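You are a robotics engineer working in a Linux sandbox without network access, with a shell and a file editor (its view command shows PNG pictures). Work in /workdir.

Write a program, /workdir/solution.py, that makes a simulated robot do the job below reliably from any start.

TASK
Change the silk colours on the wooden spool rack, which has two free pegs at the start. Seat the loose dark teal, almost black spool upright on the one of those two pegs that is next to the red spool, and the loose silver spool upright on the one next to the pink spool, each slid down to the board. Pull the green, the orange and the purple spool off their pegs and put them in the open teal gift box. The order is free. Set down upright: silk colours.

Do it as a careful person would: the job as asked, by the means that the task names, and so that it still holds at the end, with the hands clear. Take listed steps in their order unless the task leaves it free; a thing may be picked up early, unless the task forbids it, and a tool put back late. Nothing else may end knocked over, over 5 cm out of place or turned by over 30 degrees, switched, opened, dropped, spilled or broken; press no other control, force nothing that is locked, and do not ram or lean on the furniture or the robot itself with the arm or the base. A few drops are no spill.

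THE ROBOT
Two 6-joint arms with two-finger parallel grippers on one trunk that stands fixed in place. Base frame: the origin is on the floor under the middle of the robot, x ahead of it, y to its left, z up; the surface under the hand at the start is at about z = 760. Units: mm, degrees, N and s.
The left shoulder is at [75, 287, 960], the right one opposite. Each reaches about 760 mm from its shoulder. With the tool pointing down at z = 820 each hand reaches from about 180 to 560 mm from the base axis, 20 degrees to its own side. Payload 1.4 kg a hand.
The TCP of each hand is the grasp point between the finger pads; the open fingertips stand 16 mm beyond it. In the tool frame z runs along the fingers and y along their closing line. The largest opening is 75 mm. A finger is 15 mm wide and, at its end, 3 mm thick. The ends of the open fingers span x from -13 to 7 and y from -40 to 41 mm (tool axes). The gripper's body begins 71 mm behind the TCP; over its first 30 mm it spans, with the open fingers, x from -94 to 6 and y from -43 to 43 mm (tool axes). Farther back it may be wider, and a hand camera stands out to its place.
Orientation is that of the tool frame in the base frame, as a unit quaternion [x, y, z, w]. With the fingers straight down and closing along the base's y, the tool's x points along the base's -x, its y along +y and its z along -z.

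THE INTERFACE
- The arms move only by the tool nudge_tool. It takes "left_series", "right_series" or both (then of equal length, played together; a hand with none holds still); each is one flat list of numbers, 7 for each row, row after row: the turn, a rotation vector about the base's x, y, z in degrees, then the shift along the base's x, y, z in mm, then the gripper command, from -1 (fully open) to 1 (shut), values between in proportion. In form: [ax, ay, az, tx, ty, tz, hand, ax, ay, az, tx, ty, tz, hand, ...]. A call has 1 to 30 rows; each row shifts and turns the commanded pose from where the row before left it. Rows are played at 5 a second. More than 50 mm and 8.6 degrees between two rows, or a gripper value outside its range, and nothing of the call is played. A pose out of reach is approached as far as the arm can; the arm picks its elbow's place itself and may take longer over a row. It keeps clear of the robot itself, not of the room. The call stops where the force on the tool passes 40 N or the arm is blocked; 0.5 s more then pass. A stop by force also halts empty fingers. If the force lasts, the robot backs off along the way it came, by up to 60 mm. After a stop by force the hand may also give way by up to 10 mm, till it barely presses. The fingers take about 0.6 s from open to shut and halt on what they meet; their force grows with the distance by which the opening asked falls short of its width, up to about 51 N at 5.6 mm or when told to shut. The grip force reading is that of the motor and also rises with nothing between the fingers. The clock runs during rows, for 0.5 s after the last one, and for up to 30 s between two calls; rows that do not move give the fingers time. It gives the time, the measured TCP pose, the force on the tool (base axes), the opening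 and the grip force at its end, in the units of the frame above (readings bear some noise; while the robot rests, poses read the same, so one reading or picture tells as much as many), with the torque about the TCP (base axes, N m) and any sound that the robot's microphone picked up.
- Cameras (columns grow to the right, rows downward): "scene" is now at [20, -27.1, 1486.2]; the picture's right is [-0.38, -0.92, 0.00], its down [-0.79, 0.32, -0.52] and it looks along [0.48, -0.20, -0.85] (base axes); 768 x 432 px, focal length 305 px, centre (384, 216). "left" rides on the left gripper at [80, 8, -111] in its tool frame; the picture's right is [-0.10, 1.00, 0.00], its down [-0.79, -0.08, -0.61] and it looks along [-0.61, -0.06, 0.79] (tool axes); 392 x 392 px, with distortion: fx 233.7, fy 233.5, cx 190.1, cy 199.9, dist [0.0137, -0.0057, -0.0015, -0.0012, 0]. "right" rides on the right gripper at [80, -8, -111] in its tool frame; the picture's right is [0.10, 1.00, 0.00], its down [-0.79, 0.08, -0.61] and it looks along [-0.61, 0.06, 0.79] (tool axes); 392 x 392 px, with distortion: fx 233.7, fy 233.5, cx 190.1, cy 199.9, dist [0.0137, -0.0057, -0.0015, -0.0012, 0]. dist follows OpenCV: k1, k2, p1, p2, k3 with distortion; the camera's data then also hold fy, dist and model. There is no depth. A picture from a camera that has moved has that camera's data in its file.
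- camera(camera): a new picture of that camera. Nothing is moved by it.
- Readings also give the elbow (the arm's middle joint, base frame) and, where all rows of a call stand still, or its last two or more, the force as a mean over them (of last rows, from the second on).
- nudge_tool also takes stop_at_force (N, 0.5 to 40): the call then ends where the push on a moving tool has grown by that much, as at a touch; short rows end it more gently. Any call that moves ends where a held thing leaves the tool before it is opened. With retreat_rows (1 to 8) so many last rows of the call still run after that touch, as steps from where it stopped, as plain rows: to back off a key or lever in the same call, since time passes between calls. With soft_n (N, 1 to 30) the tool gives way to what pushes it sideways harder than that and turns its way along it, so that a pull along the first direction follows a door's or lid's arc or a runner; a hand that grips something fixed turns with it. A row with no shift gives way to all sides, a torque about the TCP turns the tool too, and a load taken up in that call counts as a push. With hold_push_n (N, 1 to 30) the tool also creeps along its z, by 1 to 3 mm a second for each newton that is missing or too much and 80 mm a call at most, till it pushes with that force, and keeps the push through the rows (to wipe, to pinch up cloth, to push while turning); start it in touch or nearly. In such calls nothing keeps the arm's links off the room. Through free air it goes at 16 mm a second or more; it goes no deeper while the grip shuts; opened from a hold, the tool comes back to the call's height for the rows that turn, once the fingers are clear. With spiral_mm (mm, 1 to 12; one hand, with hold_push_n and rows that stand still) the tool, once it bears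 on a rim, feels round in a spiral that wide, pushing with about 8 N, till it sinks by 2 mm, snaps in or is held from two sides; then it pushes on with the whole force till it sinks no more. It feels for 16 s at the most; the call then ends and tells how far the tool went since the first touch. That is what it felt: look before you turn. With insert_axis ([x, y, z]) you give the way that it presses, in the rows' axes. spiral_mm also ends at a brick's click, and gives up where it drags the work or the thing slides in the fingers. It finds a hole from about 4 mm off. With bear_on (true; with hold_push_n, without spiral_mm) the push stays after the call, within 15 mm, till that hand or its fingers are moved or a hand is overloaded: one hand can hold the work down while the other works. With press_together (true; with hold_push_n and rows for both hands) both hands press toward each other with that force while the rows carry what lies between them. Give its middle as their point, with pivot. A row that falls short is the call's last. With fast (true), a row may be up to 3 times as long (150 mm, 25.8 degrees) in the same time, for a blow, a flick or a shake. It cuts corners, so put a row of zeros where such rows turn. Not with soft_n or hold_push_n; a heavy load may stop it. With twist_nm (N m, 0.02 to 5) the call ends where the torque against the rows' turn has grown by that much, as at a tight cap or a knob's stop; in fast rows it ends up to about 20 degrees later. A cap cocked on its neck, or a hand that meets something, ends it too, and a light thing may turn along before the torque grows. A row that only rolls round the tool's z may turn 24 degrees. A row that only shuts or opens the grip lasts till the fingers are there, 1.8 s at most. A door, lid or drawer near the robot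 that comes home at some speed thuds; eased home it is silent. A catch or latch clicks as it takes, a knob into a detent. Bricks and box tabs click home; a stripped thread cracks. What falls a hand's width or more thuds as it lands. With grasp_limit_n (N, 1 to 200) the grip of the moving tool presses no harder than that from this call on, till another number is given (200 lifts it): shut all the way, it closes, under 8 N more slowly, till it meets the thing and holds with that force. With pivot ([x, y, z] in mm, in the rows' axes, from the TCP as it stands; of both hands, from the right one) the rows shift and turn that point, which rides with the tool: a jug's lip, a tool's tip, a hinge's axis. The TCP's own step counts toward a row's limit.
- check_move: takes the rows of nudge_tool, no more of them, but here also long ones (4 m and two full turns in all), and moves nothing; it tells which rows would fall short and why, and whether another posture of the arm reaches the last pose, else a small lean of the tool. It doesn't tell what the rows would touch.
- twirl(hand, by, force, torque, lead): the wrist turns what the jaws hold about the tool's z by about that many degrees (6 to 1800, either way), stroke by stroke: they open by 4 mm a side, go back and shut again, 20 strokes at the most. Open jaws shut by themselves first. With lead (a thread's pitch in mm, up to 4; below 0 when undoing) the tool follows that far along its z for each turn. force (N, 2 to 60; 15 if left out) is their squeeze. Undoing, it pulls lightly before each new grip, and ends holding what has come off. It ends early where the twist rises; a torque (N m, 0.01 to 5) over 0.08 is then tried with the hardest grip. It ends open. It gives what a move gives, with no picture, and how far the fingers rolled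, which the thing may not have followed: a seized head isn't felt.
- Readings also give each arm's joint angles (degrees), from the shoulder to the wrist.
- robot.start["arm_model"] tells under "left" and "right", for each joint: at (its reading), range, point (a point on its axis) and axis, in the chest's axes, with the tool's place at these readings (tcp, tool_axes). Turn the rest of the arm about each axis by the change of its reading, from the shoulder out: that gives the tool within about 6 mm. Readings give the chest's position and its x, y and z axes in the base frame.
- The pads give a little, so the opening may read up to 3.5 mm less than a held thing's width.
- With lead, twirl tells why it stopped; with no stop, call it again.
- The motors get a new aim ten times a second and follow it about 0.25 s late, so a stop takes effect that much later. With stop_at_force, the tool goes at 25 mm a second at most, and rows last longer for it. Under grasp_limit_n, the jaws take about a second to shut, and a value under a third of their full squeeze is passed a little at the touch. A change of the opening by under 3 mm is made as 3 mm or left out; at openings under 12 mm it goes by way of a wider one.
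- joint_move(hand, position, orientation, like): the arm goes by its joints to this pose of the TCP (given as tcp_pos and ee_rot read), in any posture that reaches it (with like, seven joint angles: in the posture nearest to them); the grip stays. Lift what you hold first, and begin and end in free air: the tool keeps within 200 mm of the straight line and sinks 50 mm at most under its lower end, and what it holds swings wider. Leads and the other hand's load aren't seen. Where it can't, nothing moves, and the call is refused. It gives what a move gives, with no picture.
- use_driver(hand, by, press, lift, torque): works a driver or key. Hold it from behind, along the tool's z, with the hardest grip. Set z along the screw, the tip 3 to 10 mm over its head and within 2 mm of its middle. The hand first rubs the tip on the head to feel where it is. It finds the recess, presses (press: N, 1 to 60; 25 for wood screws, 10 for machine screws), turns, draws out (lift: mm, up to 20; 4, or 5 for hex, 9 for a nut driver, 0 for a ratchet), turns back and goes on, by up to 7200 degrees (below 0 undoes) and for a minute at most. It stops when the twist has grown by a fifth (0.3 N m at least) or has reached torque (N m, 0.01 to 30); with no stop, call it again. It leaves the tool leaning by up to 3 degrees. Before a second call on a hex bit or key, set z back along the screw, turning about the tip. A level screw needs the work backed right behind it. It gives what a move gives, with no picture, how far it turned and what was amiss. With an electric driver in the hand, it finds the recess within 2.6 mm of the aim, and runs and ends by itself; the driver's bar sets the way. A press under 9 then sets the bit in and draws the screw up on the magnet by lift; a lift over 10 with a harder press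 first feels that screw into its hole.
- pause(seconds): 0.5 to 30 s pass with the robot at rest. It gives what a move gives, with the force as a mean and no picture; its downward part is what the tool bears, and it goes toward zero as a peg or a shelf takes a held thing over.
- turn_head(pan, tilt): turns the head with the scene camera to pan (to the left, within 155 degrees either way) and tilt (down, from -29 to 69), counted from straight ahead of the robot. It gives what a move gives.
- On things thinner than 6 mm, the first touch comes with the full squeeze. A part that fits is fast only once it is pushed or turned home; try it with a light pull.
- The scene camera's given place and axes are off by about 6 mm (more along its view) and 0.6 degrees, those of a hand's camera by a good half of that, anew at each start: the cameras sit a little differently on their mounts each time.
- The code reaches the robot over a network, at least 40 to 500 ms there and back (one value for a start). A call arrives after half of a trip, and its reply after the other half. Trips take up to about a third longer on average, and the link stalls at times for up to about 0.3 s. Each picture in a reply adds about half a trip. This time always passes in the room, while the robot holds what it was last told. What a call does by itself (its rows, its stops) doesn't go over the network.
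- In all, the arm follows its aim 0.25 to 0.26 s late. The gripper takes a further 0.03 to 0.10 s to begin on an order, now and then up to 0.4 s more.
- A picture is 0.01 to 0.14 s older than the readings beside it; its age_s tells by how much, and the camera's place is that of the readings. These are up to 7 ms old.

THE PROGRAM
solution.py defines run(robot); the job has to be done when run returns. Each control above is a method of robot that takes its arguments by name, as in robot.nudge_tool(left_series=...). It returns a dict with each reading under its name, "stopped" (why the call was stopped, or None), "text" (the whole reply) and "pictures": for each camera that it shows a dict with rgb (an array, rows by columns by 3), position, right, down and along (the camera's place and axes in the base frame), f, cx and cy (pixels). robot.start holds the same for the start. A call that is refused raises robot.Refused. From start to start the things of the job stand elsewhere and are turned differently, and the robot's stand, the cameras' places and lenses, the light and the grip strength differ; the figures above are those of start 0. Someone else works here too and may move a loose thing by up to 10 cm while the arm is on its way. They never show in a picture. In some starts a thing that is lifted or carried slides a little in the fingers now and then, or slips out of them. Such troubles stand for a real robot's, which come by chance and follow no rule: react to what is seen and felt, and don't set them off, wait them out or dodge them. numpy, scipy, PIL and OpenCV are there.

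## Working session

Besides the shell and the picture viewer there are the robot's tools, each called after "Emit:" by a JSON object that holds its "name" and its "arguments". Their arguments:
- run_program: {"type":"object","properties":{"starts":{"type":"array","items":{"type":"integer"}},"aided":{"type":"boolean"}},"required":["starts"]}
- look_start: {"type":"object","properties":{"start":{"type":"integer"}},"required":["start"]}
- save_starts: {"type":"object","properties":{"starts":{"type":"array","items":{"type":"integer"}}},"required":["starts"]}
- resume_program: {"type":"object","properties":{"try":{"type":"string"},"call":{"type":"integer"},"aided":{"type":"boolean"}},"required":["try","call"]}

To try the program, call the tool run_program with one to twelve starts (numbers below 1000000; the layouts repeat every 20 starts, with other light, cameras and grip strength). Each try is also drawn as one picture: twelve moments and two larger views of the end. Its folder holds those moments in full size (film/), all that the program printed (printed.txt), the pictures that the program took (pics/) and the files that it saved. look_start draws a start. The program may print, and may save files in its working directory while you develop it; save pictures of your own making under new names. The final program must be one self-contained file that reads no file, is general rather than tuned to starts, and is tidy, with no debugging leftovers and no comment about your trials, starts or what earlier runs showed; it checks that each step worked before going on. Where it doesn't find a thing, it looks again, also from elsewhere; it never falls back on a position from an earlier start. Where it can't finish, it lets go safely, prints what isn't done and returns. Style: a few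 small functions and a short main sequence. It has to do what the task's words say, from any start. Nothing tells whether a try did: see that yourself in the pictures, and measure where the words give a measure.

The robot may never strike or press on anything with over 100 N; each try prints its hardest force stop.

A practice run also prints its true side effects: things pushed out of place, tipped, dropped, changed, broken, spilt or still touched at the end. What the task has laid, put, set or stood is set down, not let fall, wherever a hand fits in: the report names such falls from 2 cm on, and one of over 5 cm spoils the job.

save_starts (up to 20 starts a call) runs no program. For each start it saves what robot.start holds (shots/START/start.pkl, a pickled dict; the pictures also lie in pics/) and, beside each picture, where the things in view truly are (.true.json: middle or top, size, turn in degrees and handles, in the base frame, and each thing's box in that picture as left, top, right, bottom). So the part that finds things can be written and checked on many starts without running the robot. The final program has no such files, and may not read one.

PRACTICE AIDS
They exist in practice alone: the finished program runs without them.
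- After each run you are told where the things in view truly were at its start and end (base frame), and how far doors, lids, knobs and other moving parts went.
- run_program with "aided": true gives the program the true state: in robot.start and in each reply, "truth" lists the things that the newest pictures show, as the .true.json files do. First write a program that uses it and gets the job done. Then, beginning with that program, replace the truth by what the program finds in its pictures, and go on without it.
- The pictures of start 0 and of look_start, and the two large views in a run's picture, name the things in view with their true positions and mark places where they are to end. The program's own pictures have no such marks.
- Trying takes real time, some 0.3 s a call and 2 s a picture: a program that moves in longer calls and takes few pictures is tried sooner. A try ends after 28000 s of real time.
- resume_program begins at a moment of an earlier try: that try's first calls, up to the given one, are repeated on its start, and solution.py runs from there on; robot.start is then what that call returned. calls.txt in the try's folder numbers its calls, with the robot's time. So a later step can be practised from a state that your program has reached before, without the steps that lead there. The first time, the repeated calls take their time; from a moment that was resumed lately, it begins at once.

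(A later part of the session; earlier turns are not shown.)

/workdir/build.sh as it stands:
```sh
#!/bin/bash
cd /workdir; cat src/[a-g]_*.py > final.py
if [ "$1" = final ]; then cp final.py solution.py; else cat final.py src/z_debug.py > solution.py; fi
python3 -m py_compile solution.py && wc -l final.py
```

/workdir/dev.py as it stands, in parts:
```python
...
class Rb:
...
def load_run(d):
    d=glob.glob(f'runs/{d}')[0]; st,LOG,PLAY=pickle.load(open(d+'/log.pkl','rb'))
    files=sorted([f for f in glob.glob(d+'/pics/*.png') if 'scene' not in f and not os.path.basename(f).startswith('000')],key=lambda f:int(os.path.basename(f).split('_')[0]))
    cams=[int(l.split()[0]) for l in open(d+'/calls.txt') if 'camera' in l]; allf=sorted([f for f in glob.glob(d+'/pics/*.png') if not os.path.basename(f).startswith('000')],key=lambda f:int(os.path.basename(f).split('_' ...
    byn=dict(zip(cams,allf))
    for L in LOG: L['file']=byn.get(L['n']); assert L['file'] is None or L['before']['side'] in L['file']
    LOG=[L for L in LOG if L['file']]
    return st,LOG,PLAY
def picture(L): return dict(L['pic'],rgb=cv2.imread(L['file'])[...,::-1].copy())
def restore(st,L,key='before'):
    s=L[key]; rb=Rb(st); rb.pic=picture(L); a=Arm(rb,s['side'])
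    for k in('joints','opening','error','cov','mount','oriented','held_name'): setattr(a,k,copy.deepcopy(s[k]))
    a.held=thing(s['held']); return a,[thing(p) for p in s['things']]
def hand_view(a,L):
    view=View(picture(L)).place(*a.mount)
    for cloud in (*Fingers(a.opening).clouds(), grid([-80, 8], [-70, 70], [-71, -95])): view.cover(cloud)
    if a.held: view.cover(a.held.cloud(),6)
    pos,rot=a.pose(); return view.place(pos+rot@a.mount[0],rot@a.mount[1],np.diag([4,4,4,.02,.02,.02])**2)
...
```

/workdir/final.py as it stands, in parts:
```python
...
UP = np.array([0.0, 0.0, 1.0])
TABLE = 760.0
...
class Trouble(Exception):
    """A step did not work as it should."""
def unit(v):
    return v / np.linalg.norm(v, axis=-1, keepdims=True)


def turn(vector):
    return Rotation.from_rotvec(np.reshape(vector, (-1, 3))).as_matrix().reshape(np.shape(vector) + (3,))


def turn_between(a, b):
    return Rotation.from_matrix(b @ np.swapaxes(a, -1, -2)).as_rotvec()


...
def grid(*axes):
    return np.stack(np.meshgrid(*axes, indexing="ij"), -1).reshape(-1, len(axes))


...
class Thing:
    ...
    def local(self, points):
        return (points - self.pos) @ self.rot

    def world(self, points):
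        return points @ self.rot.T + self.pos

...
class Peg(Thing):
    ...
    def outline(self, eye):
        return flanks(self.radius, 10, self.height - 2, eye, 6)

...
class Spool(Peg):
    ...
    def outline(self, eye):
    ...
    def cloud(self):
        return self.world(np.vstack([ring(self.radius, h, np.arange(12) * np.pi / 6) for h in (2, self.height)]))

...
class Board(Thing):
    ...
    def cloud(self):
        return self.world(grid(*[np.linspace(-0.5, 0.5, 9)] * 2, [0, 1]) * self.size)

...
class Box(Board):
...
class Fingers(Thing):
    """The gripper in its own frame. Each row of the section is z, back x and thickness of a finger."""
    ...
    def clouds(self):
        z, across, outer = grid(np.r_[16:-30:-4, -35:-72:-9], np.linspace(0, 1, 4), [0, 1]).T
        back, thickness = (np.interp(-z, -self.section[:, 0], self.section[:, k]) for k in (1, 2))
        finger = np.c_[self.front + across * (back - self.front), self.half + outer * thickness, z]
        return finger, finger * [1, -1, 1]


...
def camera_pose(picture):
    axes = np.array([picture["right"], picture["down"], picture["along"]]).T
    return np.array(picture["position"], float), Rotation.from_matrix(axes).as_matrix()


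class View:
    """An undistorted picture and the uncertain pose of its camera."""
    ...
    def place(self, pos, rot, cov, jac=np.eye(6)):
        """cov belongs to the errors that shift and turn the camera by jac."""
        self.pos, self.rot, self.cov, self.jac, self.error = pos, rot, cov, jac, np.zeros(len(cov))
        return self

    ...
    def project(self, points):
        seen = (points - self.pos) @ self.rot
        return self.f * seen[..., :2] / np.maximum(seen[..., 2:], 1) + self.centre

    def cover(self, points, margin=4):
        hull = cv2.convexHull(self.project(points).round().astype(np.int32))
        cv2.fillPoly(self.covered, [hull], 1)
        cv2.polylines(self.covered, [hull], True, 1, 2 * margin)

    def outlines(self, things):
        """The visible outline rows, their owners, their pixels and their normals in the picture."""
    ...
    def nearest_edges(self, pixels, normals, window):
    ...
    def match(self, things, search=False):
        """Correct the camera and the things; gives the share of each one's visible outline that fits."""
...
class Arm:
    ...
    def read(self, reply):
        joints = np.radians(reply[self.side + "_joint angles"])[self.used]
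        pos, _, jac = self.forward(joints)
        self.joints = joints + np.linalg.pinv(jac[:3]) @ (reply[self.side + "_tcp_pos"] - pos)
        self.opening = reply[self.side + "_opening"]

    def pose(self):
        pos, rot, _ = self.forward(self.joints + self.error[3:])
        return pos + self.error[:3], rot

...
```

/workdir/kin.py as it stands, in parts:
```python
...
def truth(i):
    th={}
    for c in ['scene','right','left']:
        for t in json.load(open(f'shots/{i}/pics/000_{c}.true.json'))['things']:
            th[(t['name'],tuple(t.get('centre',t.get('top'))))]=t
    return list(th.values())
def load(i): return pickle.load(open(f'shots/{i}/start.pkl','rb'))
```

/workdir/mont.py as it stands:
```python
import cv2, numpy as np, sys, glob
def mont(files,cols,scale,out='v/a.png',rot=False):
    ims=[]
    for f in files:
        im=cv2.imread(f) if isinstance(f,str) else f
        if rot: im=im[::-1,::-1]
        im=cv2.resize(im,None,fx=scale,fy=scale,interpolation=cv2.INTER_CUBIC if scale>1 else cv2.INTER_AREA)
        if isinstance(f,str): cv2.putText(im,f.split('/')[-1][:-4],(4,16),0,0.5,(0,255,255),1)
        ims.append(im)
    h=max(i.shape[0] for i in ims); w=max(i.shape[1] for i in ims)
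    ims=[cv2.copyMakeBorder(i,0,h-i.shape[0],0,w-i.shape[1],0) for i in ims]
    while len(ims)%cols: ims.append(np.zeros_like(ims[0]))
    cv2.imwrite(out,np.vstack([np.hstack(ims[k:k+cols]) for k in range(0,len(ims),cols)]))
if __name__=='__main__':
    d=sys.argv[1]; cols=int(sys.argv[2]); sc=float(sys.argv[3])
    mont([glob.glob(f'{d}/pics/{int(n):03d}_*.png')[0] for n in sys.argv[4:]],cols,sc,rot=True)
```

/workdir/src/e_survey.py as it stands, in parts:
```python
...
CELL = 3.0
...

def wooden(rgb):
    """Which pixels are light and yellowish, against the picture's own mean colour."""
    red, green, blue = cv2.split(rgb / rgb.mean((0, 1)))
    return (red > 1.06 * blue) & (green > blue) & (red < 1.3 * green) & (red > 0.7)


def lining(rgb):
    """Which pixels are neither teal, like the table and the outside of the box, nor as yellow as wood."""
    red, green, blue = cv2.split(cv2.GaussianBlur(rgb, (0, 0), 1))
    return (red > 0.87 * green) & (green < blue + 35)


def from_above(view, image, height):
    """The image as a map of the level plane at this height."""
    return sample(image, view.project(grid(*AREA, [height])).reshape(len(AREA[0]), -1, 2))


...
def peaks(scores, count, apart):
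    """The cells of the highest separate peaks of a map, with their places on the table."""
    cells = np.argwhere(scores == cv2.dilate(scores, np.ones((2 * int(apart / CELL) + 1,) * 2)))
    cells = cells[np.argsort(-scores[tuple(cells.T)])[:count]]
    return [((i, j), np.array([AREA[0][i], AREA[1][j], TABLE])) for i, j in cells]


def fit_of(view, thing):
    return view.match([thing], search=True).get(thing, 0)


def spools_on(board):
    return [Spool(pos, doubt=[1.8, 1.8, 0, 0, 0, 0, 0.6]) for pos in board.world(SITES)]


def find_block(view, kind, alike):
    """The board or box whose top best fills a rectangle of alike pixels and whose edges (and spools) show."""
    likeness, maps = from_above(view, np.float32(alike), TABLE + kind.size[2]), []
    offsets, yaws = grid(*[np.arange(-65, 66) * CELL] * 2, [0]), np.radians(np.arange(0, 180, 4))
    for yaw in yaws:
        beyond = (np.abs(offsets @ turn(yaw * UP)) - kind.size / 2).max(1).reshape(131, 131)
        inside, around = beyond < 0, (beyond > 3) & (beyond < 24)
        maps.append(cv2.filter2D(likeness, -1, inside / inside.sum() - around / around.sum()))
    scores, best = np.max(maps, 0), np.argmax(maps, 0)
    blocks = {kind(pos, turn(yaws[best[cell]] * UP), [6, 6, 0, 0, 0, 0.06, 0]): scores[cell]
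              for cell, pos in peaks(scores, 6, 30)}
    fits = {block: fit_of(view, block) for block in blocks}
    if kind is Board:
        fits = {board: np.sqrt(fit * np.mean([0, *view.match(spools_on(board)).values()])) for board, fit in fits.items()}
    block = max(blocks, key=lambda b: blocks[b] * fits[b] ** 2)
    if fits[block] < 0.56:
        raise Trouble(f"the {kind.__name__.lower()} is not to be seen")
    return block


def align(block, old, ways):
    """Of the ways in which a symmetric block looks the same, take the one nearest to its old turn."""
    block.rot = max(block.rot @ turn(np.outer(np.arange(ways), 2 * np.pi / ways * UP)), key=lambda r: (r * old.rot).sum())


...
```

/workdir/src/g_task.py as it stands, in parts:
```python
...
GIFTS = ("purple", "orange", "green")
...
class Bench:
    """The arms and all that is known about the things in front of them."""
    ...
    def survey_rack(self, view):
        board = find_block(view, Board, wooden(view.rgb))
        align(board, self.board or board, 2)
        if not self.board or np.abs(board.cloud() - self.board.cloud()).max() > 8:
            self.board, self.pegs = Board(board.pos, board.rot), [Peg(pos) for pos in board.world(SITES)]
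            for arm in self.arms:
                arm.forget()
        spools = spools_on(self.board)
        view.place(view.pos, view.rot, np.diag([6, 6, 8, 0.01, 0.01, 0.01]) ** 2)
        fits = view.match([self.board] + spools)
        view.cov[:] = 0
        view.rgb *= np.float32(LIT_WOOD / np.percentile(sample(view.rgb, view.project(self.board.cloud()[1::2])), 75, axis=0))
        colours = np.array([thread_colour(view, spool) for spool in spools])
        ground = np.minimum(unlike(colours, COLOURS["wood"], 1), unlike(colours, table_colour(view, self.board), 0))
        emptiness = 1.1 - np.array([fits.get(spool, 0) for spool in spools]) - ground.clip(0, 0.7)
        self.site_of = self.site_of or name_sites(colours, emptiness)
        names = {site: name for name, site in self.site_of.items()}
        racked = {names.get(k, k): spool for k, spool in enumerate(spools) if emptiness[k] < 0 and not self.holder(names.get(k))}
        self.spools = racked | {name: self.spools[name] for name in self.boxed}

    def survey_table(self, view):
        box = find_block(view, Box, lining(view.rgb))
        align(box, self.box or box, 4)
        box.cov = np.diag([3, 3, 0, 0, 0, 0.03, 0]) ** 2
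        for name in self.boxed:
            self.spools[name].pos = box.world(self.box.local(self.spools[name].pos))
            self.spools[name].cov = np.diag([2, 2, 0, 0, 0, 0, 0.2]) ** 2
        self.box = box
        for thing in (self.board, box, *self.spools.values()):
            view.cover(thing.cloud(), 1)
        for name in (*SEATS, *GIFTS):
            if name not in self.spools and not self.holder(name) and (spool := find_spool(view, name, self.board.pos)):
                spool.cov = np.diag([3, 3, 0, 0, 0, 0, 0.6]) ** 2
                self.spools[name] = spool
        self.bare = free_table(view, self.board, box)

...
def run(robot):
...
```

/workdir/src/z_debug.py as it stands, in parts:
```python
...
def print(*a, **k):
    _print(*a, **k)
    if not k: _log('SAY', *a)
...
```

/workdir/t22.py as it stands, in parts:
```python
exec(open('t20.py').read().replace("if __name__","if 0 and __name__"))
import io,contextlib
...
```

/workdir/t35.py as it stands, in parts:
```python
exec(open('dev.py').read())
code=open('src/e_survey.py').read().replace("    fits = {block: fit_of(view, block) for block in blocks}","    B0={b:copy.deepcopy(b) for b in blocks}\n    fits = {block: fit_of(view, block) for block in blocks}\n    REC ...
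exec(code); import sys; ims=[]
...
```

```bash
cd /workdir && cat > t36.py <<'E'
exec(open('dev.py').read())
import sys
def rectangles(view, size):
    top = np.log(cv2.GaussianBlur(from_above(view, view.rgb, TABLE + size[2]), (0, 0), 1) + 20)
    slopes = np.stack(np.gradient(top - 0.6 * top.mean(2, keepdims=True), axis=(0, 1)), -1)
    offsets, yaws, maps = grid(*[np.arange(-55, 56) * CELL] * 2, [0]), np.radians(np.arange(0, 180, 4)), []
    for yaw in yaws:
        rot = turn(yaw * UP); local=(offsets @ rot).reshape(111,111,3)
        edges = np.sqrt(np.square(slopes @ np.float32(rot[:2,:2])).sum(2)).clip(0,0.06)
        sides=[]
        for k in (0,1):
            for sign in (-1,1):
                kernel=np.exp(-((local[...,k]-sign*size[k]/2)/3)**2)*(np.abs(local[...,1-k])<size[1-k]/2-3)
                sides.append(cv2.filter2D(edges[...,k]-edges[...,1-k],-1,kernel/kernel.sum()))
        maps.append(np.mean(sides,0)+np.min(sides,0))
    return np.max(maps,0),yaws[np.argmax(maps,0)]
for f in sys.argv[1:]:
    s=int(f.split('start')[1].split('/')[0]); th=kin.truth(s%20); p=pickle.load(open(f,'rb')); v=View(p).place(*camera_pose(p),np.zeros((6,6))); o=[]; t0=time.time()
    for kind,n,tol in ((Board,'spool rack',30),(Box,'gift box',140)):
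        c=[t for t in th if t['name']==n][0]['centre']; sc,yw=rectangles(v,kind.size); P=peaks(sc,8,30)
        T=[sc[cell] for cell,pos in P if np.linalg.norm(pos[:2]-c[:2])<tol]; F=[sc[cell] for cell,pos in P if np.linalg.norm(pos[:2]-c[:2])>=tol]
        o+=[max(T or [0])*1000,max(F)*1000]
    print(s,f.split('scene')[-1][:-4],*np.round(o).astype(int),round(time.time()-t0,1),flush=True)
E
export OMP_NUM_THREADS=1; (python3 t36.py $(sed -n '1~2p' /tmp/files) > /tmp/m1 &  python3 t36.py $(sed -n '2~2p' /tmp/files) > /tmp/m2; wait); cat /tmp/m1 /tmp/m2 | python3 -c "
import sys,numpy as np
R=np.array([l.split() for l in sys.stdin],float); print(R.min(0),np.median(R,0),R.max(0),sep='\n'); print(R[(R[:,2]<1.3*R[:,3])|(R[:,4]<1.3*R[:,5])])"
```

```text
[ 1.   4.  29.  23.  41.  28.   3.1]
[ 40.  154.   38.   32.   57.   45.    3.6]
[ 59.  566.   56.   43.   76.   68.    4.5]
[[  1.  106.   38.   30.   58.   45.    3.9]
 [ 12.  148.   35.   43.   60.   41.    4.4]
 [ 12.  154.   35.   42.   60.   41.    3.6]
 [ 13.  137.   34.   32.   63.   53.    3.6]
 [ 13.   24.   35.   29.   63.   53.    3.8]
 [ 16.  120.   38.   28.   76.   62.    3.8]
 [  3.  107.   37.   35.   66.   47.    3.7]
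 [  3.    4.   32.   34.   66.   46.    3.9]
 [  7.  132.   36.   36.   50.   68.    3.8]
 [  7.  233.   40.   34.   50.   66.    3.7]
 [ 21.    4.   39.   38.   63.   28.    3.6]
 [ 27.    4.   37.   33.   48.   43.    4.3]
 [ 32.    4.   36.   39.   59.   53.    3.9]
 [ 32.  301.   37.   40.   47.   42.    3.6]
 [ 32.  351.   39.   40.   47.   42.    3.5]
 [ 32.  390.   38.   38.   50.   41.    3.6]
 [ 40.  311.   50.   23.   53.   42.    3.4]
 [ 42.  335.   51.   26.   57.   50.    3.6]
 [ 42.    4.   36.   39.   64.   50.    3.7]
 [ 43.  338.   47.   28.   59.   51.    3.8]
 [ 43.  380.   49.   28.   49.   54.    3.7]
 [ 43.    4.   29.   31.   66.   49.    3.3]
 [ 44.  326.   44.   33.   63.   49.    3.7]
 [ 47.    4.   37.   35.   51.   40.    3.4]
 [ 49.    4.   37.   41.   54.   62.    3.4]
 [ 49.  503.   53.   41.   48.   34.    3.4]
 [ 50.  535.   51.   43.   48.   64.    3.5]
 [ 52.  188.   34.   29.   67.   37.    3.4]
 [ 52.  566.   49.   31.   41.   37.    3.3]
 [ 57.    4.   37.   37.   57.   46.    3.4]
 [ 59.    4.   39.   27.   45.   43.    3.5]
 [ 59.  457.   53.   25.   49.   52.    3.5]
 [ 59.  465.   53.   26.   49.   40.    3.3]
 [ 59.  473.   54.   27.   48.   45.    3.5]
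 [ 59.  485.   54.   27.   48.   45.    4. ]
 [ 12.  152.   35.   43.   60.   41.    3.7]
 [ 12.    4.   34.   43.   62.   47.    4.3]
 [ 13.   14.   35.   29.   64.   54.    3.7]
 [ 13.    4.   35.   31.   64.   53.    3.6]
 [ 16.  131.   38.   28.   76.   65.    3.9]
 [  3.  209.   39.   31.   66.   47.    3.7]
 [  3.   73.   35.   34.   67.   47.    3.6]
 [  7.  182.   36.   35.   49.   63.    3.6]
 [  7.    4.   36.   37.   51.   39.    3.9]
 [ 23.    4.   33.   36.   63.   49.    4.5]
 [ 29.    4.   37.   32.   62.   40.    3.7]
 [ 36.    4.   39.   32.   67.   41.    3.6]
 [ 21.    4.   38.   39.   61.   28.    3.9]
 [ 32.  326.   37.   39.   52.   42.    3.6]
 [ 32.  376.   39.   38.   49.   42.    3.6]
 [ 32.    4.   32.   41.   60.   50.    3.7]
 [ 42.  374.   51.   27.   53.   50.    4.1]
 [ 43.  336.   48.   29.   56.   47.    3.5]
 [ 43.  378.   50.   29.   55.   45.    3.5]
 [ 43.  382.   49.   32.   55.   47.    3.4]
 [ 43.    6.   30.   27.   70.   50.    3.1]
 [ 44.  328.   44.   29.   60.   52.    3.4]
 [ 44.    4.   33.   33.   76.   49.    3.6]
 [ 47.  545.   55.   35.   42.   60.    3.6]
 [ 49.  501.   52.   40.   48.   41.    3.5]
 [ 50.    4.   36.   43.   66.   44.    3.6]
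 [ 52.  161.   34.   28.   66.   37.    3.3]
 [ 52.    4.   34.   28.   66.   44.    3.4]
 [ 57.  281.   50.   36.   47.   45.    3.3]
 [ 59.  201.   42.   27.   46.   43.    3.5]
 [ 59.  455.   52.   27.   51.   44.    3.4]
 [ 59.  459.   53.   24.   53.   43.    3.8]
 [ 59.  467.   52.   25.   51.   50.    3.6]
 [ 59.  479.   54.   27.   48.   45.    3.5]]
```

```bash
cd /workdir && python3 - <<'E'
p='src/e_survey.py'; s=open(p).read()
a=s.index('def wooden('); b=s.index('def from_above(')
s=s[:a]+s[b:]
a=s.index('def find_block('); b=s.index('def align(')
s=s[:a]+'''def rectangles(view, size):
    """Maps of how well the edges in the picture frame the top of a block of this size, and at which yaw."""
    top = np.log(cv2.GaussianBlur(from_above(view, view.rgb, TABLE + size[2]), (0, 0), 1) + 20)
    slopes = np.stack(np.gradient(top - 0.6 * top.mean(2, keepdims=True), axis=(0, 1)), -1)
    offsets, maps = grid(*[np.arange(-55, 56) * CELL] * 2).reshape(111, 111, 2), []
    yaws = np.radians(np.arange(0, 90 if size[0] == size[1] else 180, 3))
    for rot in np.float32(turn(np.outer(yaws, UP))[:, :2, :2]):
        edges, local, sides = np.linalg.norm(slopes @ rot, axis=2).clip(0, 0.06), offsets @ rot, []
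        for k, sign in ((0, -1), (0, 1), (1, -1), (1, 1)):
            side = np.exp(-((local[..., k] - sign * size[k] / 2) / CELL) ** 2) * (np.abs(local[..., 1 - k]) < size[1 - k] / 2)
            sides.append(cv2.filter2D(edges[..., k] - edges[..., 1 - k], -1, side / side.sum()))
        maps.append(np.mean(sides, 0) + np.min(sides, 0))
    return np.max(maps, 0), yaws[np.argmax(maps, 0)]


def find_block(view, kind):
    """Of the rectangles in the picture, the one that the whole outline of the box, or the board with its spools, fits."""
    scores, yaws = rectangles(view, kind.size)
    blocks = [kind(pos, turn(yaws[cell] * UP), [4, 4, 0, 0, 0, 0.04, 0]) for cell, pos in peaks(scores, 14, 15)]
    fits = {block: fit_of(view, block) for block in blocks}
    if kind is Board:
        fits = {board: np.sqrt(fit * np.mean([0, *view.match(spools_on(board)).values()])) for board, fit in fits.items()}
    block = max(fits, key=fits.get)
    if fits[block] < 0.6:
        raise Trouble(f"the {kind.__name__.lower()} is not to be seen")
    return block


'''+s[b:]
open(p,'w').write(s)
p='src/g_task.py'; s=open(p).read()
s=s.replace("find_block(view, Board, wooden(view.rgb))","find_block(view, Board)").replace("find_block(view, Box, lining(view.rgb))","find_block(view, Box)")
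open(p,'w').write(s)
E
./build.sh; cat > t33.py <<'E'
# block scores on recorded head pictures
exec(open('dev.py').read())
exec(open('src/e_survey.py').read().replace("    if fits[block] < 0.6:","    REC.append([(b.pos, k, fits[b]) for k,b in enumerate(blocks)]); REC[-1].append(block)\n    if 0:")); import sys,re
for f in sys.argv[1:]:
    s=int(f.split('start')[1].split('/')[0]); REC=[]; st=kin.load(s%20); th=kin.truth(s%20); p=pickle.load(open(f,'rb')); v=View(p).place(*camera_pose(p),np.zeros((6,6))); b=Bench(Rb(st)); t0=time.time()
    b.site_of=dict(x=0); b.survey_rack(v); b.survey_table(v); o=[]
    for rec,n,tol in zip(REC,('spool rack','gift box'),(30,140)):
        best=rec.pop(); c=[t for t in th if t['name']==n][0]['centre']; ok=np.linalg.norm(best.pos[:2]-c[:2])<tol
        T=[r for r in rec if ok and np.linalg.norm(r[0]-best.pos)<4]; F=[r for r in rec if not ok or np.linalg.norm(r[0]-best.pos)>=4]
        o+=[min([r[1] for r in T] or [99]),max([r[2] for r in T] or [0]),max(r[2] for r in F)]
    print(s,f.split('scene')[-1][:-4],*np.round(o,2),round(time.time()-t0,1),flush=True)
E
cat > sc.sh <<'EE'
export OMP_NUM_THREADS=1; (python3 t33.py $(sed -n '1~2p' /tmp/files) > /tmp/m1 &  python3 t33.py $(sed -n '2~2p' /tmp/files) > /tmp/m2; wait); cat /tmp/m1 /tmp/m2 | python3 -c "
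import sys,numpy as np
np.set_printoptions(suppress=True,linewidth=150)
R=np.array([l.split() for l in sys.stdin],float); print(len(R),R.min(0),np.median(R,0),R.max(0),sep='\n'); print(R[(R[:,2]>3)|(R[:,5]>3)|(R[:,3]<R[:,4]+.12)|(R[:,6]<R[:,7]+.15)][:15])"
EE
bash sc.sh
```

```text
1033 final.py
77
[1.   4.   0.   0.69 0.4  0.   0.74 0.42 6.2 ]
[ 40.   154.     0.     0.77   0.57   0.     0.95   0.58   6.9 ]
[ 59.   566.     1.     0.89   0.68   1.     1.     0.71   7.9 ]
[[  1.   106.     0.     0.71   0.63   0.     0.81   0.54   6.7 ]
 [  1.   132.     0.     0.72   0.63   0.     0.82   0.59   6.4 ]
 [  1.   120.     0.     0.73   0.63   0.     0.82   0.55   6.2 ]
 [  1.     4.     0.     0.69   0.64   0.     0.74   0.65   6.2 ]
 [ 59.   201.     0.     0.77   0.67   0.     0.97   0.55   7.4 ]]
```

```bash
cd /workdir && python3 - <<'E'
p='src/e_survey.py'; s=open(p).read()
s=s.replace("""    blocks = [kind(pos, turn(yaws[cell] * UP), [4, 4, 0, 0, 0, 0.04, 0]) for cell, pos in peaks(scores, 14, 15)]
""","""    blocks = {kind(pos, turn(yaws[cell] * UP), [4, 4, 0, 0, 0, 0.04, 0]): scores[cell] for cell, pos in peaks(scores, 8, 15)}
""").replace("    block = max(fits, key=fits.get)\n","    block = max(blocks, key=lambda b: blocks[b] * fits[b] ** 2)\n")
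open(p,'w').write(s)
E
./build.sh; cat > t37.py <<'E'
# estimates against truth in the box frame:  t37.py RUN from to
exec(open('dev.py').read())
import sys
st,LOG,PLAY=load_run(sys.argv[1])
for L in LOG:
    if not int(sys.argv[2])<=L['n']<=int(sys.argv[3]): continue
    a,W=restore(st,L,'after'); X=W[1]; x=[t for t in L['truth'] if t['name']=='gift box']
    if not x: continue
    T=Box(np.r_[x[0]['centre'][:2],760],turn(np.radians(x[0]['yaw'])*UP)); align(T,X,4); pos,rot=a.pose()
    est=[(t.name,X.local(t.pos)[:2].round(1)) for t in W[2:] if type(t) is Spool and np.abs(X.local(t.pos)[:2]).max()<50]
    if a.held: est.append(('H',X.local(pos+rot@a.held.world(28.5*UP)).round(1)))
    print(L['n'],'hd',round(np.degrees(np.arctan2(*(rot[:,2]@X.rot)[1::-1]))),*[f'{n}{p}' for n,p in est],'TRUE',*[T.local(np.array(t['centre'])).round(1) for t in L['truth'] if 'silk' in t['name'] and np.abs(T.local(np.array(t['centre']))[:2]).max()<55],x[0]['centre'][:2])
E
python3 t37.py 011_start43 280 375; python3 t37.py 011_start42 310 375; python3 - <<'E'
from mont import mont
mont(['runs/011_start43/look321.jpg','runs/011_start43/look327.jpg','runs/011_start42/look330.jpg'],3,0.6)
E
```

```text
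1033 final.py
283 hd 179 pur[-26.2 -20.4] H[ 5.4  8.9 48.7] TRUE [-26.7 -21.1  31. ] [ 2.3  8.9 49. ] [654.0, 157.0]
293 hd 179 pur[-26.3 -20.8] ora[2.8 9.1] TRUE [-26.5 -19.7  31. ] [ 2.3  8.9 31. ] [656.0, 157.0]
296 hd -173 pur[-26.3 -20.8] ora[2.8 9.1] TRUE [-26.5 -19.7  31. ] [ 2.3  8.9 31. ] [656.0, 157.0]
299 hd -173 pur[-26.3 -20.8] ora[2.8 9.1] TRUE [-26.5 -19.7  31. ] [ 2.3  8.9 31. ] [656.0, 157.0]
303 hd -174 pur[-26.3 -20.8] ora[2.8 9.1] TRUE [-26.5 -19.7  31. ] [ 2.3  8.9 31. ] [656.0, 157.0]
308 hd -173 pur[-26.3 -20.8] ora[2.8 9.1] TRUE [-26.5 -19.7  31. ] [ 2.3  8.9 31. ] [656.0, 157.0]
311 hd -173 pur[-26.3 -20.8] ora[2.8 9.1] TRUE [-26.5 -19.7  31. ] [ 2.3  8.9 31. ] [656.0, 157.0]
321 hd 166 pur[-27.1 -20.6] ora[2.7 9.4] H[-29.1  22.  138.5] TRUE [-26.5 -19.7  31. ] [-33.3  23.1 138. ] [ 2.3  8.9 31. ] [656.0, 157.0]
327 hd 166 pur[-25.7 -20.8] ora[3.8 8.8] H[-28.4  19.4 108.2] TRUE [-26.5 -19.7  31. ] [-32.9  20.9 108. ] [ 2.3  8.9 31. ] [656.0, 157.0]
341 hd 178 pur[-21.5 -22.4] ora[8.2 6.9] H[ 77. 258. 171.] TRUE [-27.3 -20.3  31. ] [ 2.3  8.9 31. ] [657.0, 156.0]
343 hd 165 pur[-24.7 -23.4] ora[7.5 5.9] H[-21.7  19.5 134.9] TRUE [-27.3 -20.3  31. ] [-26.5  20.5 134. ] [ 2.3  8.9 31. ] [657.0, 156.0]
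348 hd 166 pur[-26.1 -22.7] ora[7.2 5.9] H[-23.5  17.5 134.1] TRUE [-27.3 -20.3  31. ] [-29.   18.8 133. ] [ 2.3  8.9 31. ] [657.0, 156.0]
355 hd 165 pur[-26.6 -20.9] ora[3.7 8.5] H[-25.1  18.8 110.6] TRUE [-27.3 -20.3  31. ] [-30.2  20.4 110. ] [ 2.3  8.9 31. ] [657.0, 156.0]
361 hd 165 pur[-26.6 -20.3] ora[3.8 8.6] H[-25.5  21.3  75.1] TRUE [-27.3 -20.3  31. ] [-29.9  21.8  75. ] [ 2.3  8.9 31. ] [657.0, 156.0]
365 hd 165 pur[-26.6 -20.5] ora[3.7 8.5] H[-26.4  23.6  47.6] TRUE [-27.3 -20.3  31. ] [-29.1  22.4  47. ] [ 2.3  8.9 31. ] [657.0, 156.0]
375 hd 166 pur[-28.1 -20.7] ora[3.1 8.3] gre[-28.   19.8] TRUE [-27.3 -20.3  31. ] [-28.8  20.1  31. ] [ 2.3  8.9 31. ] [657.0, 156.0]
318 hd -89 pur[-20.6 -19.9] ora[ 19.6 -21.5] H[  1.2   5.4 135. ] TRUE [-20.5 -20.6  31. ] [  2.1   1.9 134. ] [ 19.5 -22.4  31. ] [623.0, 106.0]
320 hd -89 pur[-20.6 -19.8] ora[ 19.9 -21.5] H[  4.9   5.8 133.7] TRUE [-20.5 -20.6  31. ] [  5.1   1.6 133. ] [ 19.5 -22.4  31. ] [623.0, 106.0]
326 hd -89 pur[-20.6 -19.8] ora[ 19.7 -21.4] H[  5.5   4.4 108.9] TRUE [-20.5 -20.6  31. ] [  6.1   0.6 108. ] [ 19.5 -22.4  31. ] [623.0, 106.0]
330 hd -89 pur[-21.3 -19.9] ora[ 19.4 -21.7] H[ 5.5  4.2 75.8] TRUE [-20.5 -20.6  31. ] [ 6.1  0.6 75. ] [ 19.5 -22.4  31. ] [623.0, 106.0]
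338 hd -142 pur[-21.3 -19.9] ora[ 19.4 -21.7] H[-151.8  257.3  164.1] TRUE [-20.5 -20.6  31. ] [ 18.4 -23.3  31. ] [623.0, 106.0]
340 hd -90 pur[-20.4 -19.5] ora[ 19.4 -21.8] H[  1.3   9.2 132.1] TRUE [-20.5 -20.6  31. ] [  1.3   4.9 131. ] [ 18.4 -23.3  31. ] [623.0, 106.0]
343 hd -89 pur[-20.6 -19.2] ora[ 19.3 -21.6] H[  0.6   5.  129.9] TRUE [-20.5 -20.6  31. ] [  1.1   0.9 129. ] [ 18.4 -23.3  31. ] [623.0, 106.0]
349 hd -89 pur[-20.5 -19.5] ora[ 19.4 -21.6] H[  1.9   5.8 108.2] TRUE [-20.5 -20.6  31. ] [  2.1   1.9 108. ] [ 18.4 -23.3  31. ] [623.0, 106.0]
354 hd -89 pur[-21.3 -20. ] ora[ 19.2 -22.6] H[ 1.7  4.6 74.6] TRUE [-20.5 -20.6  31. ] [ 2.1  1.9 74. ] [ 18.4 -23.3  31. ] [623.0, 106.0]
358 hd -90 pur[-21.1 -19.8] ora[ 19.3 -22.5] H[ 0.8  6.4 47.9] TRUE [-20.5 -20.6  31. ] [ 1.2  2.9 48. ] [ 18.4 -23.3  31. ] [623.0, 106.0]
371 hd -90 pur[-20.4 -20.3] ora[ 19.7 -23. ] gre[1.1 3. ] TRUE [-20.5 -20.6  31. ] [ 1.1  1.9 31. ] [ 19.4 -23.4  31. ] [623.0, 106.0]
```

View /workdir/v/a.png

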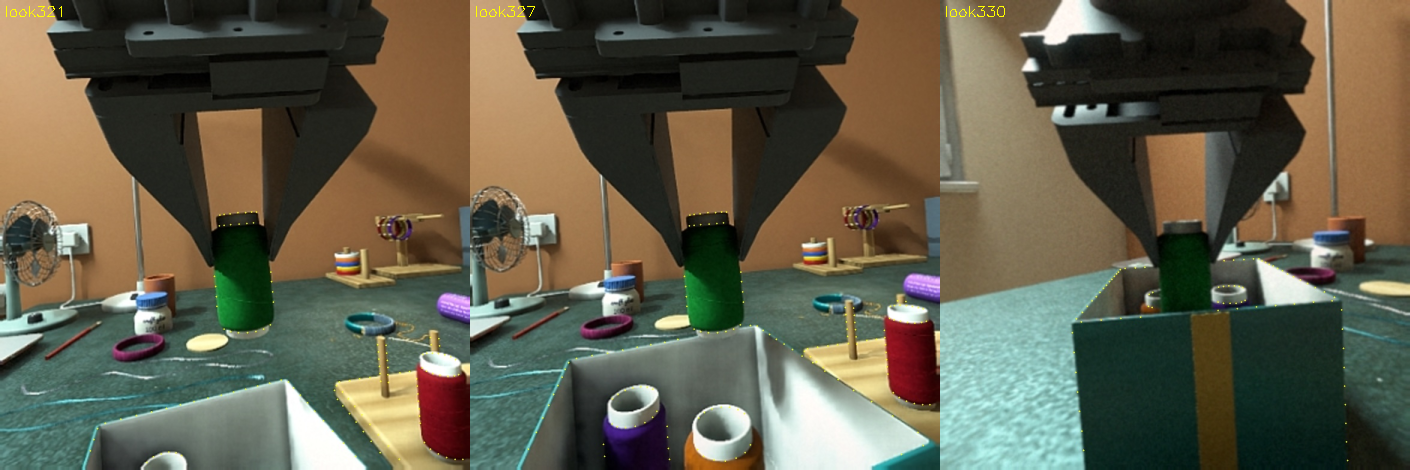

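```bash
cd /workdir && cat > t38.py <<'E'
# per-grasp error of the held spool (true - estimate; radial, lateral, z), from logs
exec(open('dev.py').read())
import sys
def frame(W,L,base,last):
    for t in L['truth'] or []:
        if t['name'] in('gift box','spool rack'): last[t['name']]=t
    X=W[1] if base=='gift box' else W[0]; x=last[base]; T=Box(np.r_[x['centre'][:2],760],turn(np.radians(x['yaw'])*UP)); align(T,X,4 if base=='gift box' else 2)
    return lambda p:X.world(T.local(np.array(p)))
def grasps(run):
    st,LOG,PLAY=load_run(run); last={}; out=[]; cur=None; s=int(run.split('start')[1])
    for t in kin.truth(s%20): last[t['name']]=t
    for k,L in enumerate(LOG):
        a,W=restore(st,L,'after'); pos,rot=a.pose(); hd=unit(np.cross(rot[:,1],UP)); F=np.array([hd,np.cross(UP,hd),UP]); frame(W,L,'spool rack',last)
        if not a.held:
            if cur and cur['side']==a.side: cur=None
            continue
        if cur is None:
            P=LOG[k-1]; a0,W0=restore(st,P,'after'); sp=[t for t in W0 if t.name==a.held_name[:3]]; e0=np.full(3,np.nan)
            if sp:
                T=frame(W0,P,'spool rack',last); p0,r0=a0.pose(); h0=unit(np.cross(r0[:,1],UP)); e=[T(t['centre'])-sp[0].world(28.5*UP) for t in P['truth'] if 'silk' in t['name']]; e0=np.array([h0,np.cross(UP,h0),UP])@min(e,key=np.linalg.norm)
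            cur=dict(run=s,side=a.side,name=a.held_name,tilt=np.degrees(np.arccos(-a.held.rot[2,2])),e0=e0,errs=[],looks=[],src='rack' if sp and sp[0].pos[2]>770 else 'tabl',r=a.held.radius,op=a.opening); out.append(cur)
        c=pos+rot@a.held.world(28.5*UP); base='gift box' if np.linalg.norm((c-W[1].pos)[:2])<60 else 'spool rack'
        T=frame(W,L,base,last); e=min([T(t['centre'])-c for t in L['truth'] if 'silk' in t['name']],key=np.linalg.norm); cur['errs'].append(F@e); cur['looks'].append(L); cur['base']=base[:4]
    return st,out
if __name__=='__main__':
    A=[]
    for d in sorted(glob.glob('runs/'+sys.argv[1])):
        for g in grasps(d[5:])[1]:
            e=np.median(g['errs'],0); A.append((g,e))
    for key in sorted({(g['src'],g['base'],g['name'] in GIFTS) for g,e in A}):
        S=[(g,e) for g,e in A if (g['src'],g['base'],g['name'] in GIFTS)==key]; E=np.array([e for g,e in S]); E0=np.array([g['e0'] for g,e in S])
        print(key,len(S),'held',E.mean(0),'+-',E.std(0),'at take',np.nanmean(E0,0),'+-',np.nanstd(E0,0))
        print('   ',' '.join(f"{g['run']}{g['name'][0]}{g['tilt']:.0f}:{e[0]:.1f}({g['e0'][0]:.1f})" for g,e in S))
E
python3 t38.py '011_*'
```

```text
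('rack', 'gift', True) 18 held [ 3.14 -0.06 -0.6 ] +- [0.93 0.39 0.36] at take [-0.07  0.48 -0.5 ] +- [0.52 0.58 0.  ]
    40p49:2.1(-0.0) 40o45:3.7(-0.1) 40g45:2.4(-0.9) 42p49:3.8(0.3) 42o53:4.4(0.1) 42g49:3.7(-0.9) 43p49:3.0(0.2) 43o49:3.1(0.0) 43g53:4.8(0.5) 44p49:0.9(0.1) 44o49:2.4(0.6) 44g54:1.9(0.7) 52p57:3.1(0.5) 57p49:3.8(-0.3) 57o53:3.3(-0.0) 57g53:2.6(-0.2) 59o49:4.0(-0.8) 59g53:3.4(-1.0)
('rack', 'spoo', True) 12 held [ 1.15 -0.39 -0.29] +- [1.   0.65 0.47] at take [ 0.16  0.35 -0.5 ] +- [0.29 0.54 0.  ]
    47p29:1.1(0.1) 47o37:1.6(0.2) 47g49:0.9(0.5) 49p36:0.5(0.3) 49o49:1.0(-0.3) 49g57:1.4(0.0) 50p24:0.5(-0.3) 50o33:1.4(0.1) 50g45:2.1(0.3) 52o49:1.5(0.1) 52g60:-1.2(0.7) 59p49:3.2(0.2)
('tabl', 'gift', True) 12 held [ 1.9   0.33 -0.47] +- [0.67 0.42 0.34] at take [-1.39  0.71 -0.5 ] +- [0.61 0.38 0.  ]
    47p45:2.5(-1.3) 47o45:3.2(-1.1) 47g37:2.0(-1.0) 49p50:1.8(-1.5) 49o45:1.1(-1.4) 49g45:1.3(-0.9) 50p49:2.9(-0.5) 50o49:1.2(-1.8) 50g41:2.0(-0.6) 52o49:1.4(-1.8) 52g45:2.2(-2.8) 59p49:1.1(-2.1)
('tabl', 'spoo', False) 20 held [ 0.52  0.12 -0.22] +- [0.78 0.37 0.31] at take [ 0.33 -0.18 -0.5 ] +- [0.73 0.55 0.  ]
    40t21:-0.4(0.4) 40s17:0.3(-0.5) 42t25:0.0(-0.2) 42s13:-0.6(-0.2) 43t41:2.1(0.9) 43s21:-0.2(1.1) 44t41:-0.1(-0.2) 44s17:0.7(1.6) 47t37:0.6(0.5) 47s21:1.2(0.7) 49t49:1.6(-1.1) 49s20:0.5(1.0) 50t37:1.8(0.3) 50s17:0.6(1.0) 52t49:1.6(-1.1) 52s21:0.3(0.5) 57t37:0.6(0.4) 57s13:-0.0(-0.2) 59t25:0.5(1.4) 59s17:-0.7(0.3)
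```

```bash
cd /workdir && cat > t39.py <<'E'
# signed edge residuals (mm, outward +) per edge type with things at their true places and a free camera
exec(open('dev.py').read())
import sys,collections
R=collections.defaultdict(list); n=0
for d in sorted(glob.glob('runs/011_*')):
    st,LOG,PLAY=load_run(d[5:])
    for L in LOG[::2]:
        tr={t['name']:t for t in L['truth']}
        if 'gift box' not in tr or 'spool rack' not in tr: continue
        a,W=restore(st,L,'after'); v=hand_view(a,L); rk,x=tr['spool rack'],tr['gift box']
        B=Board(np.r_[rk['centre'][:2],760],turn(np.radians(rk['yaw'])*UP)); align(B,W[0],2); T=lambda p:W[0].world(B.local(np.array(p,float)))
        X=Box(T(np.r_[x['centre'][:2],760]),W[0].rot@B.rot.T@turn(np.radians(x['yaw'])*UP),[.3,.3,0,0,0,.006,0])
        S=[]
        for t in L['truth']:
            if 'silk' in t['name'] and t['centre'][2]==802:
                s=Spool(T(np.r_[t['centre'][:2],774]),doubt=[.3,.3,0,0,0,0,.5]); S.append(s)
        others=[W[0]]+[p for p in W if type(p) is Peg]+S
        v.cover(X.cloud(),0) if 0 else 0
        rows,owner,px,nm=v.outlines([X]+others)
        if (owner>0).sum()<200 or (owner==0).sum()<40: continue
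        hide=copy.deepcopy(X); hide.outline=lambda eye:Box.outline(X,eye)[:1]
        v.match([hide]+others,search=True); v.cov[:]=0; n+=1
        rows,owner,px,nm=v.outlines([X]+others); k=owner==0; rows,px,nm=rows[k],px[k],nm[k]
        off,stg=v.nearest_edges(px,nm,3); p=X.local(rows[:,0]); eye=X.local(v.pos); t=rows[:,1]@X.rot
        side=np.abs(p[:,:2]).argmax(1); out=np.zeros((len(p),3)); out[np.arange(len(p)),side]=np.sign(p[np.arange(len(p)),side]); vert=np.abs(t[:,2])>.9
        facing=((eye-p)*out).sum(1)>0; out[vert]=unit(p[vert]*[1,1,0])*1.414
        go=((v.project(rows[:,0]+out@X.rot.T)-px)*nm).sum(1); gu=((v.project(rows[:,0]+UP)-px)*nm).sum(1)
        kind=np.where(vert,'vert',np.where(p[:,2]<5,'bottom',np.where(facing,'top near','top far')))
        for kd in set(kind):
            m=(kind==kd)&(stg>.06)&(np.abs(off)<3)
            if m.sum()>2: R[kd]+=list(np.c_[off,go,gu][m])
print(n)
for kd,r in R.items():
    r=np.array(r); w=np.ones(len(r))
    for _ in range(5):
        sol=np.linalg.solve((r[:,1:].T*w)@r[:,1:]+1e-2*np.eye(2),(r[:,1:].T*w)@r[:,0]); e=r[:,0]-r[:,1:]@sol; w=1/(1+(e/.7)**2)
    print(kd,len(r),'outward,up mm',sol,'rms px',np.sqrt(np.median(r[:,0]**2)).round(2),np.sqrt(np.median(e**2)).round(2))
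E
OMP_NUM_THREADS=1 python3 t39.py; python3 -c "
import kin
for i in (0,3,12): print([ (t['size'],t['centre']) for t in kin.truth(i) if t['name'] in ('gift box','spool rack')])"
```

```text
45
top far 761 outward,up mm [-0.31  0.52] rms px 0.34 0.27
bottom 626 outward,up mm [0.53 1.22] rms px 0.47 0.37
vert 514 outward,up mm [-0.18 -0.  ] rms px 0.37 0.39
top near 775 outward,up mm [-0.88 -0.24] rms px 0.4 0.4
[([98.0, 98.0, 73.0], [623.0, 47.0, 796.0]), ([300.0, 125.0, 62.0], [465.0, -157.0, 791.0])]
[([98.0, 98.0, 73.0], [707.0, 84.0, 796.0]), ([300.0, 125.0, 62.0], [535.0, -86.0, 791.0])]
[([98.0, 98.0, 73.0], [742.0, 27.0, 796.0]), ([300.0, 125.0, 62.0], [571.0, -122.0, 791.0])]
```

```bash
cd /workdir && cat > t40.py <<'E'
exec(open('t38.py').read().replace("if __name__","if 0 and __name__"))
A=[]
for d in sorted(glob.glob('runs/'+sys.argv[1])):
    st,G=grasps(d[5:])
    for g in G:
        e=np.median(g['errs'],0); res=[]
        for L in g['looks'][:3]:
            a,W=restore(st,L,'after')
            if a.pose()[0][2]<880: continue
            row=[]
            for pitch in (0,.05):
                v=View(picture(L)).place(*a.mount[:2],np.zeros((6,6))); h=copy.deepcopy(a.held)
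                for cloud in (*Fingers(a.opening).clouds(), grid([-80, 8], [-70, 70], [-71, -95])): v.cover(cloud)
                h.cov=np.diag([3,.5,3,.01,pitch,0,.4])**2; f=v.match([h],search=True)
                row+=[(h.world(28.5*UP)-a.held.world(28.5*UP))@a.held.rot[:,0],np.degrees(turn_between(a.held.rot,h.rot)[1]),h.radius-a.held.radius]
            res.append(row)
        if res: A.append(np.r_[g['tilt'],g['base']=='gift',e[0],np.median(res,0),np.std(res,0)[0],g['run']])
A=np.array(A); np.save('/tmp/A.npy',A)
for lo,hi in((0,30),(30,44),(44,70)):
    for b in (0,1):
        S=A[(A[:,0]>lo)&(A[:,0]<=hi)&(A[:,1]==b)]
        if len(S)>2: print(lo,hi,'box'*b,len(S),'mean',S[:,2:-1].mean(0),'sd',S[:,2:-1].std(0),'corr',np.corrcoef(S[:,2],S[:,3])[0,1].round(2),np.corrcoef(S[:,2],S[:,6])[0,1].round(2))
E
OMP_NUM_THREADS=1 python3 t40.py '011_*'
```

```text
0 30  15 mean [ 0.25 -1.71 -0.   -0.06 -1.74 -0.25 -0.05  0.36] sd [0.54 1.13 0.   0.2  1.09 0.7  0.18 0.39] corr 0.11 0.11
30 44  8 mean [ 1.06 -0.76 -0.   -0.25 -0.95 -0.47 -0.25  0.12] sd [0.71 0.46 0.   0.2  0.56 0.62 0.21 0.14] corr 0.42 0.48
44 70  9 mean [ 1.33  0.79 -0.   -0.02  0.46 -1.07 -0.03  0.03] sd [1.11 0.79 0.   0.15 0.87 0.93 0.15 0.03] corr 0.31 0.15
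44 70 box 28 mean [ 2.69  0.78 -0.   -0.01  0.85 -0.12  0.    0.07] sd [1.06 1.1  0.   0.14 1.44 1.12 0.15 0.06] corr 0.7 0.53
```

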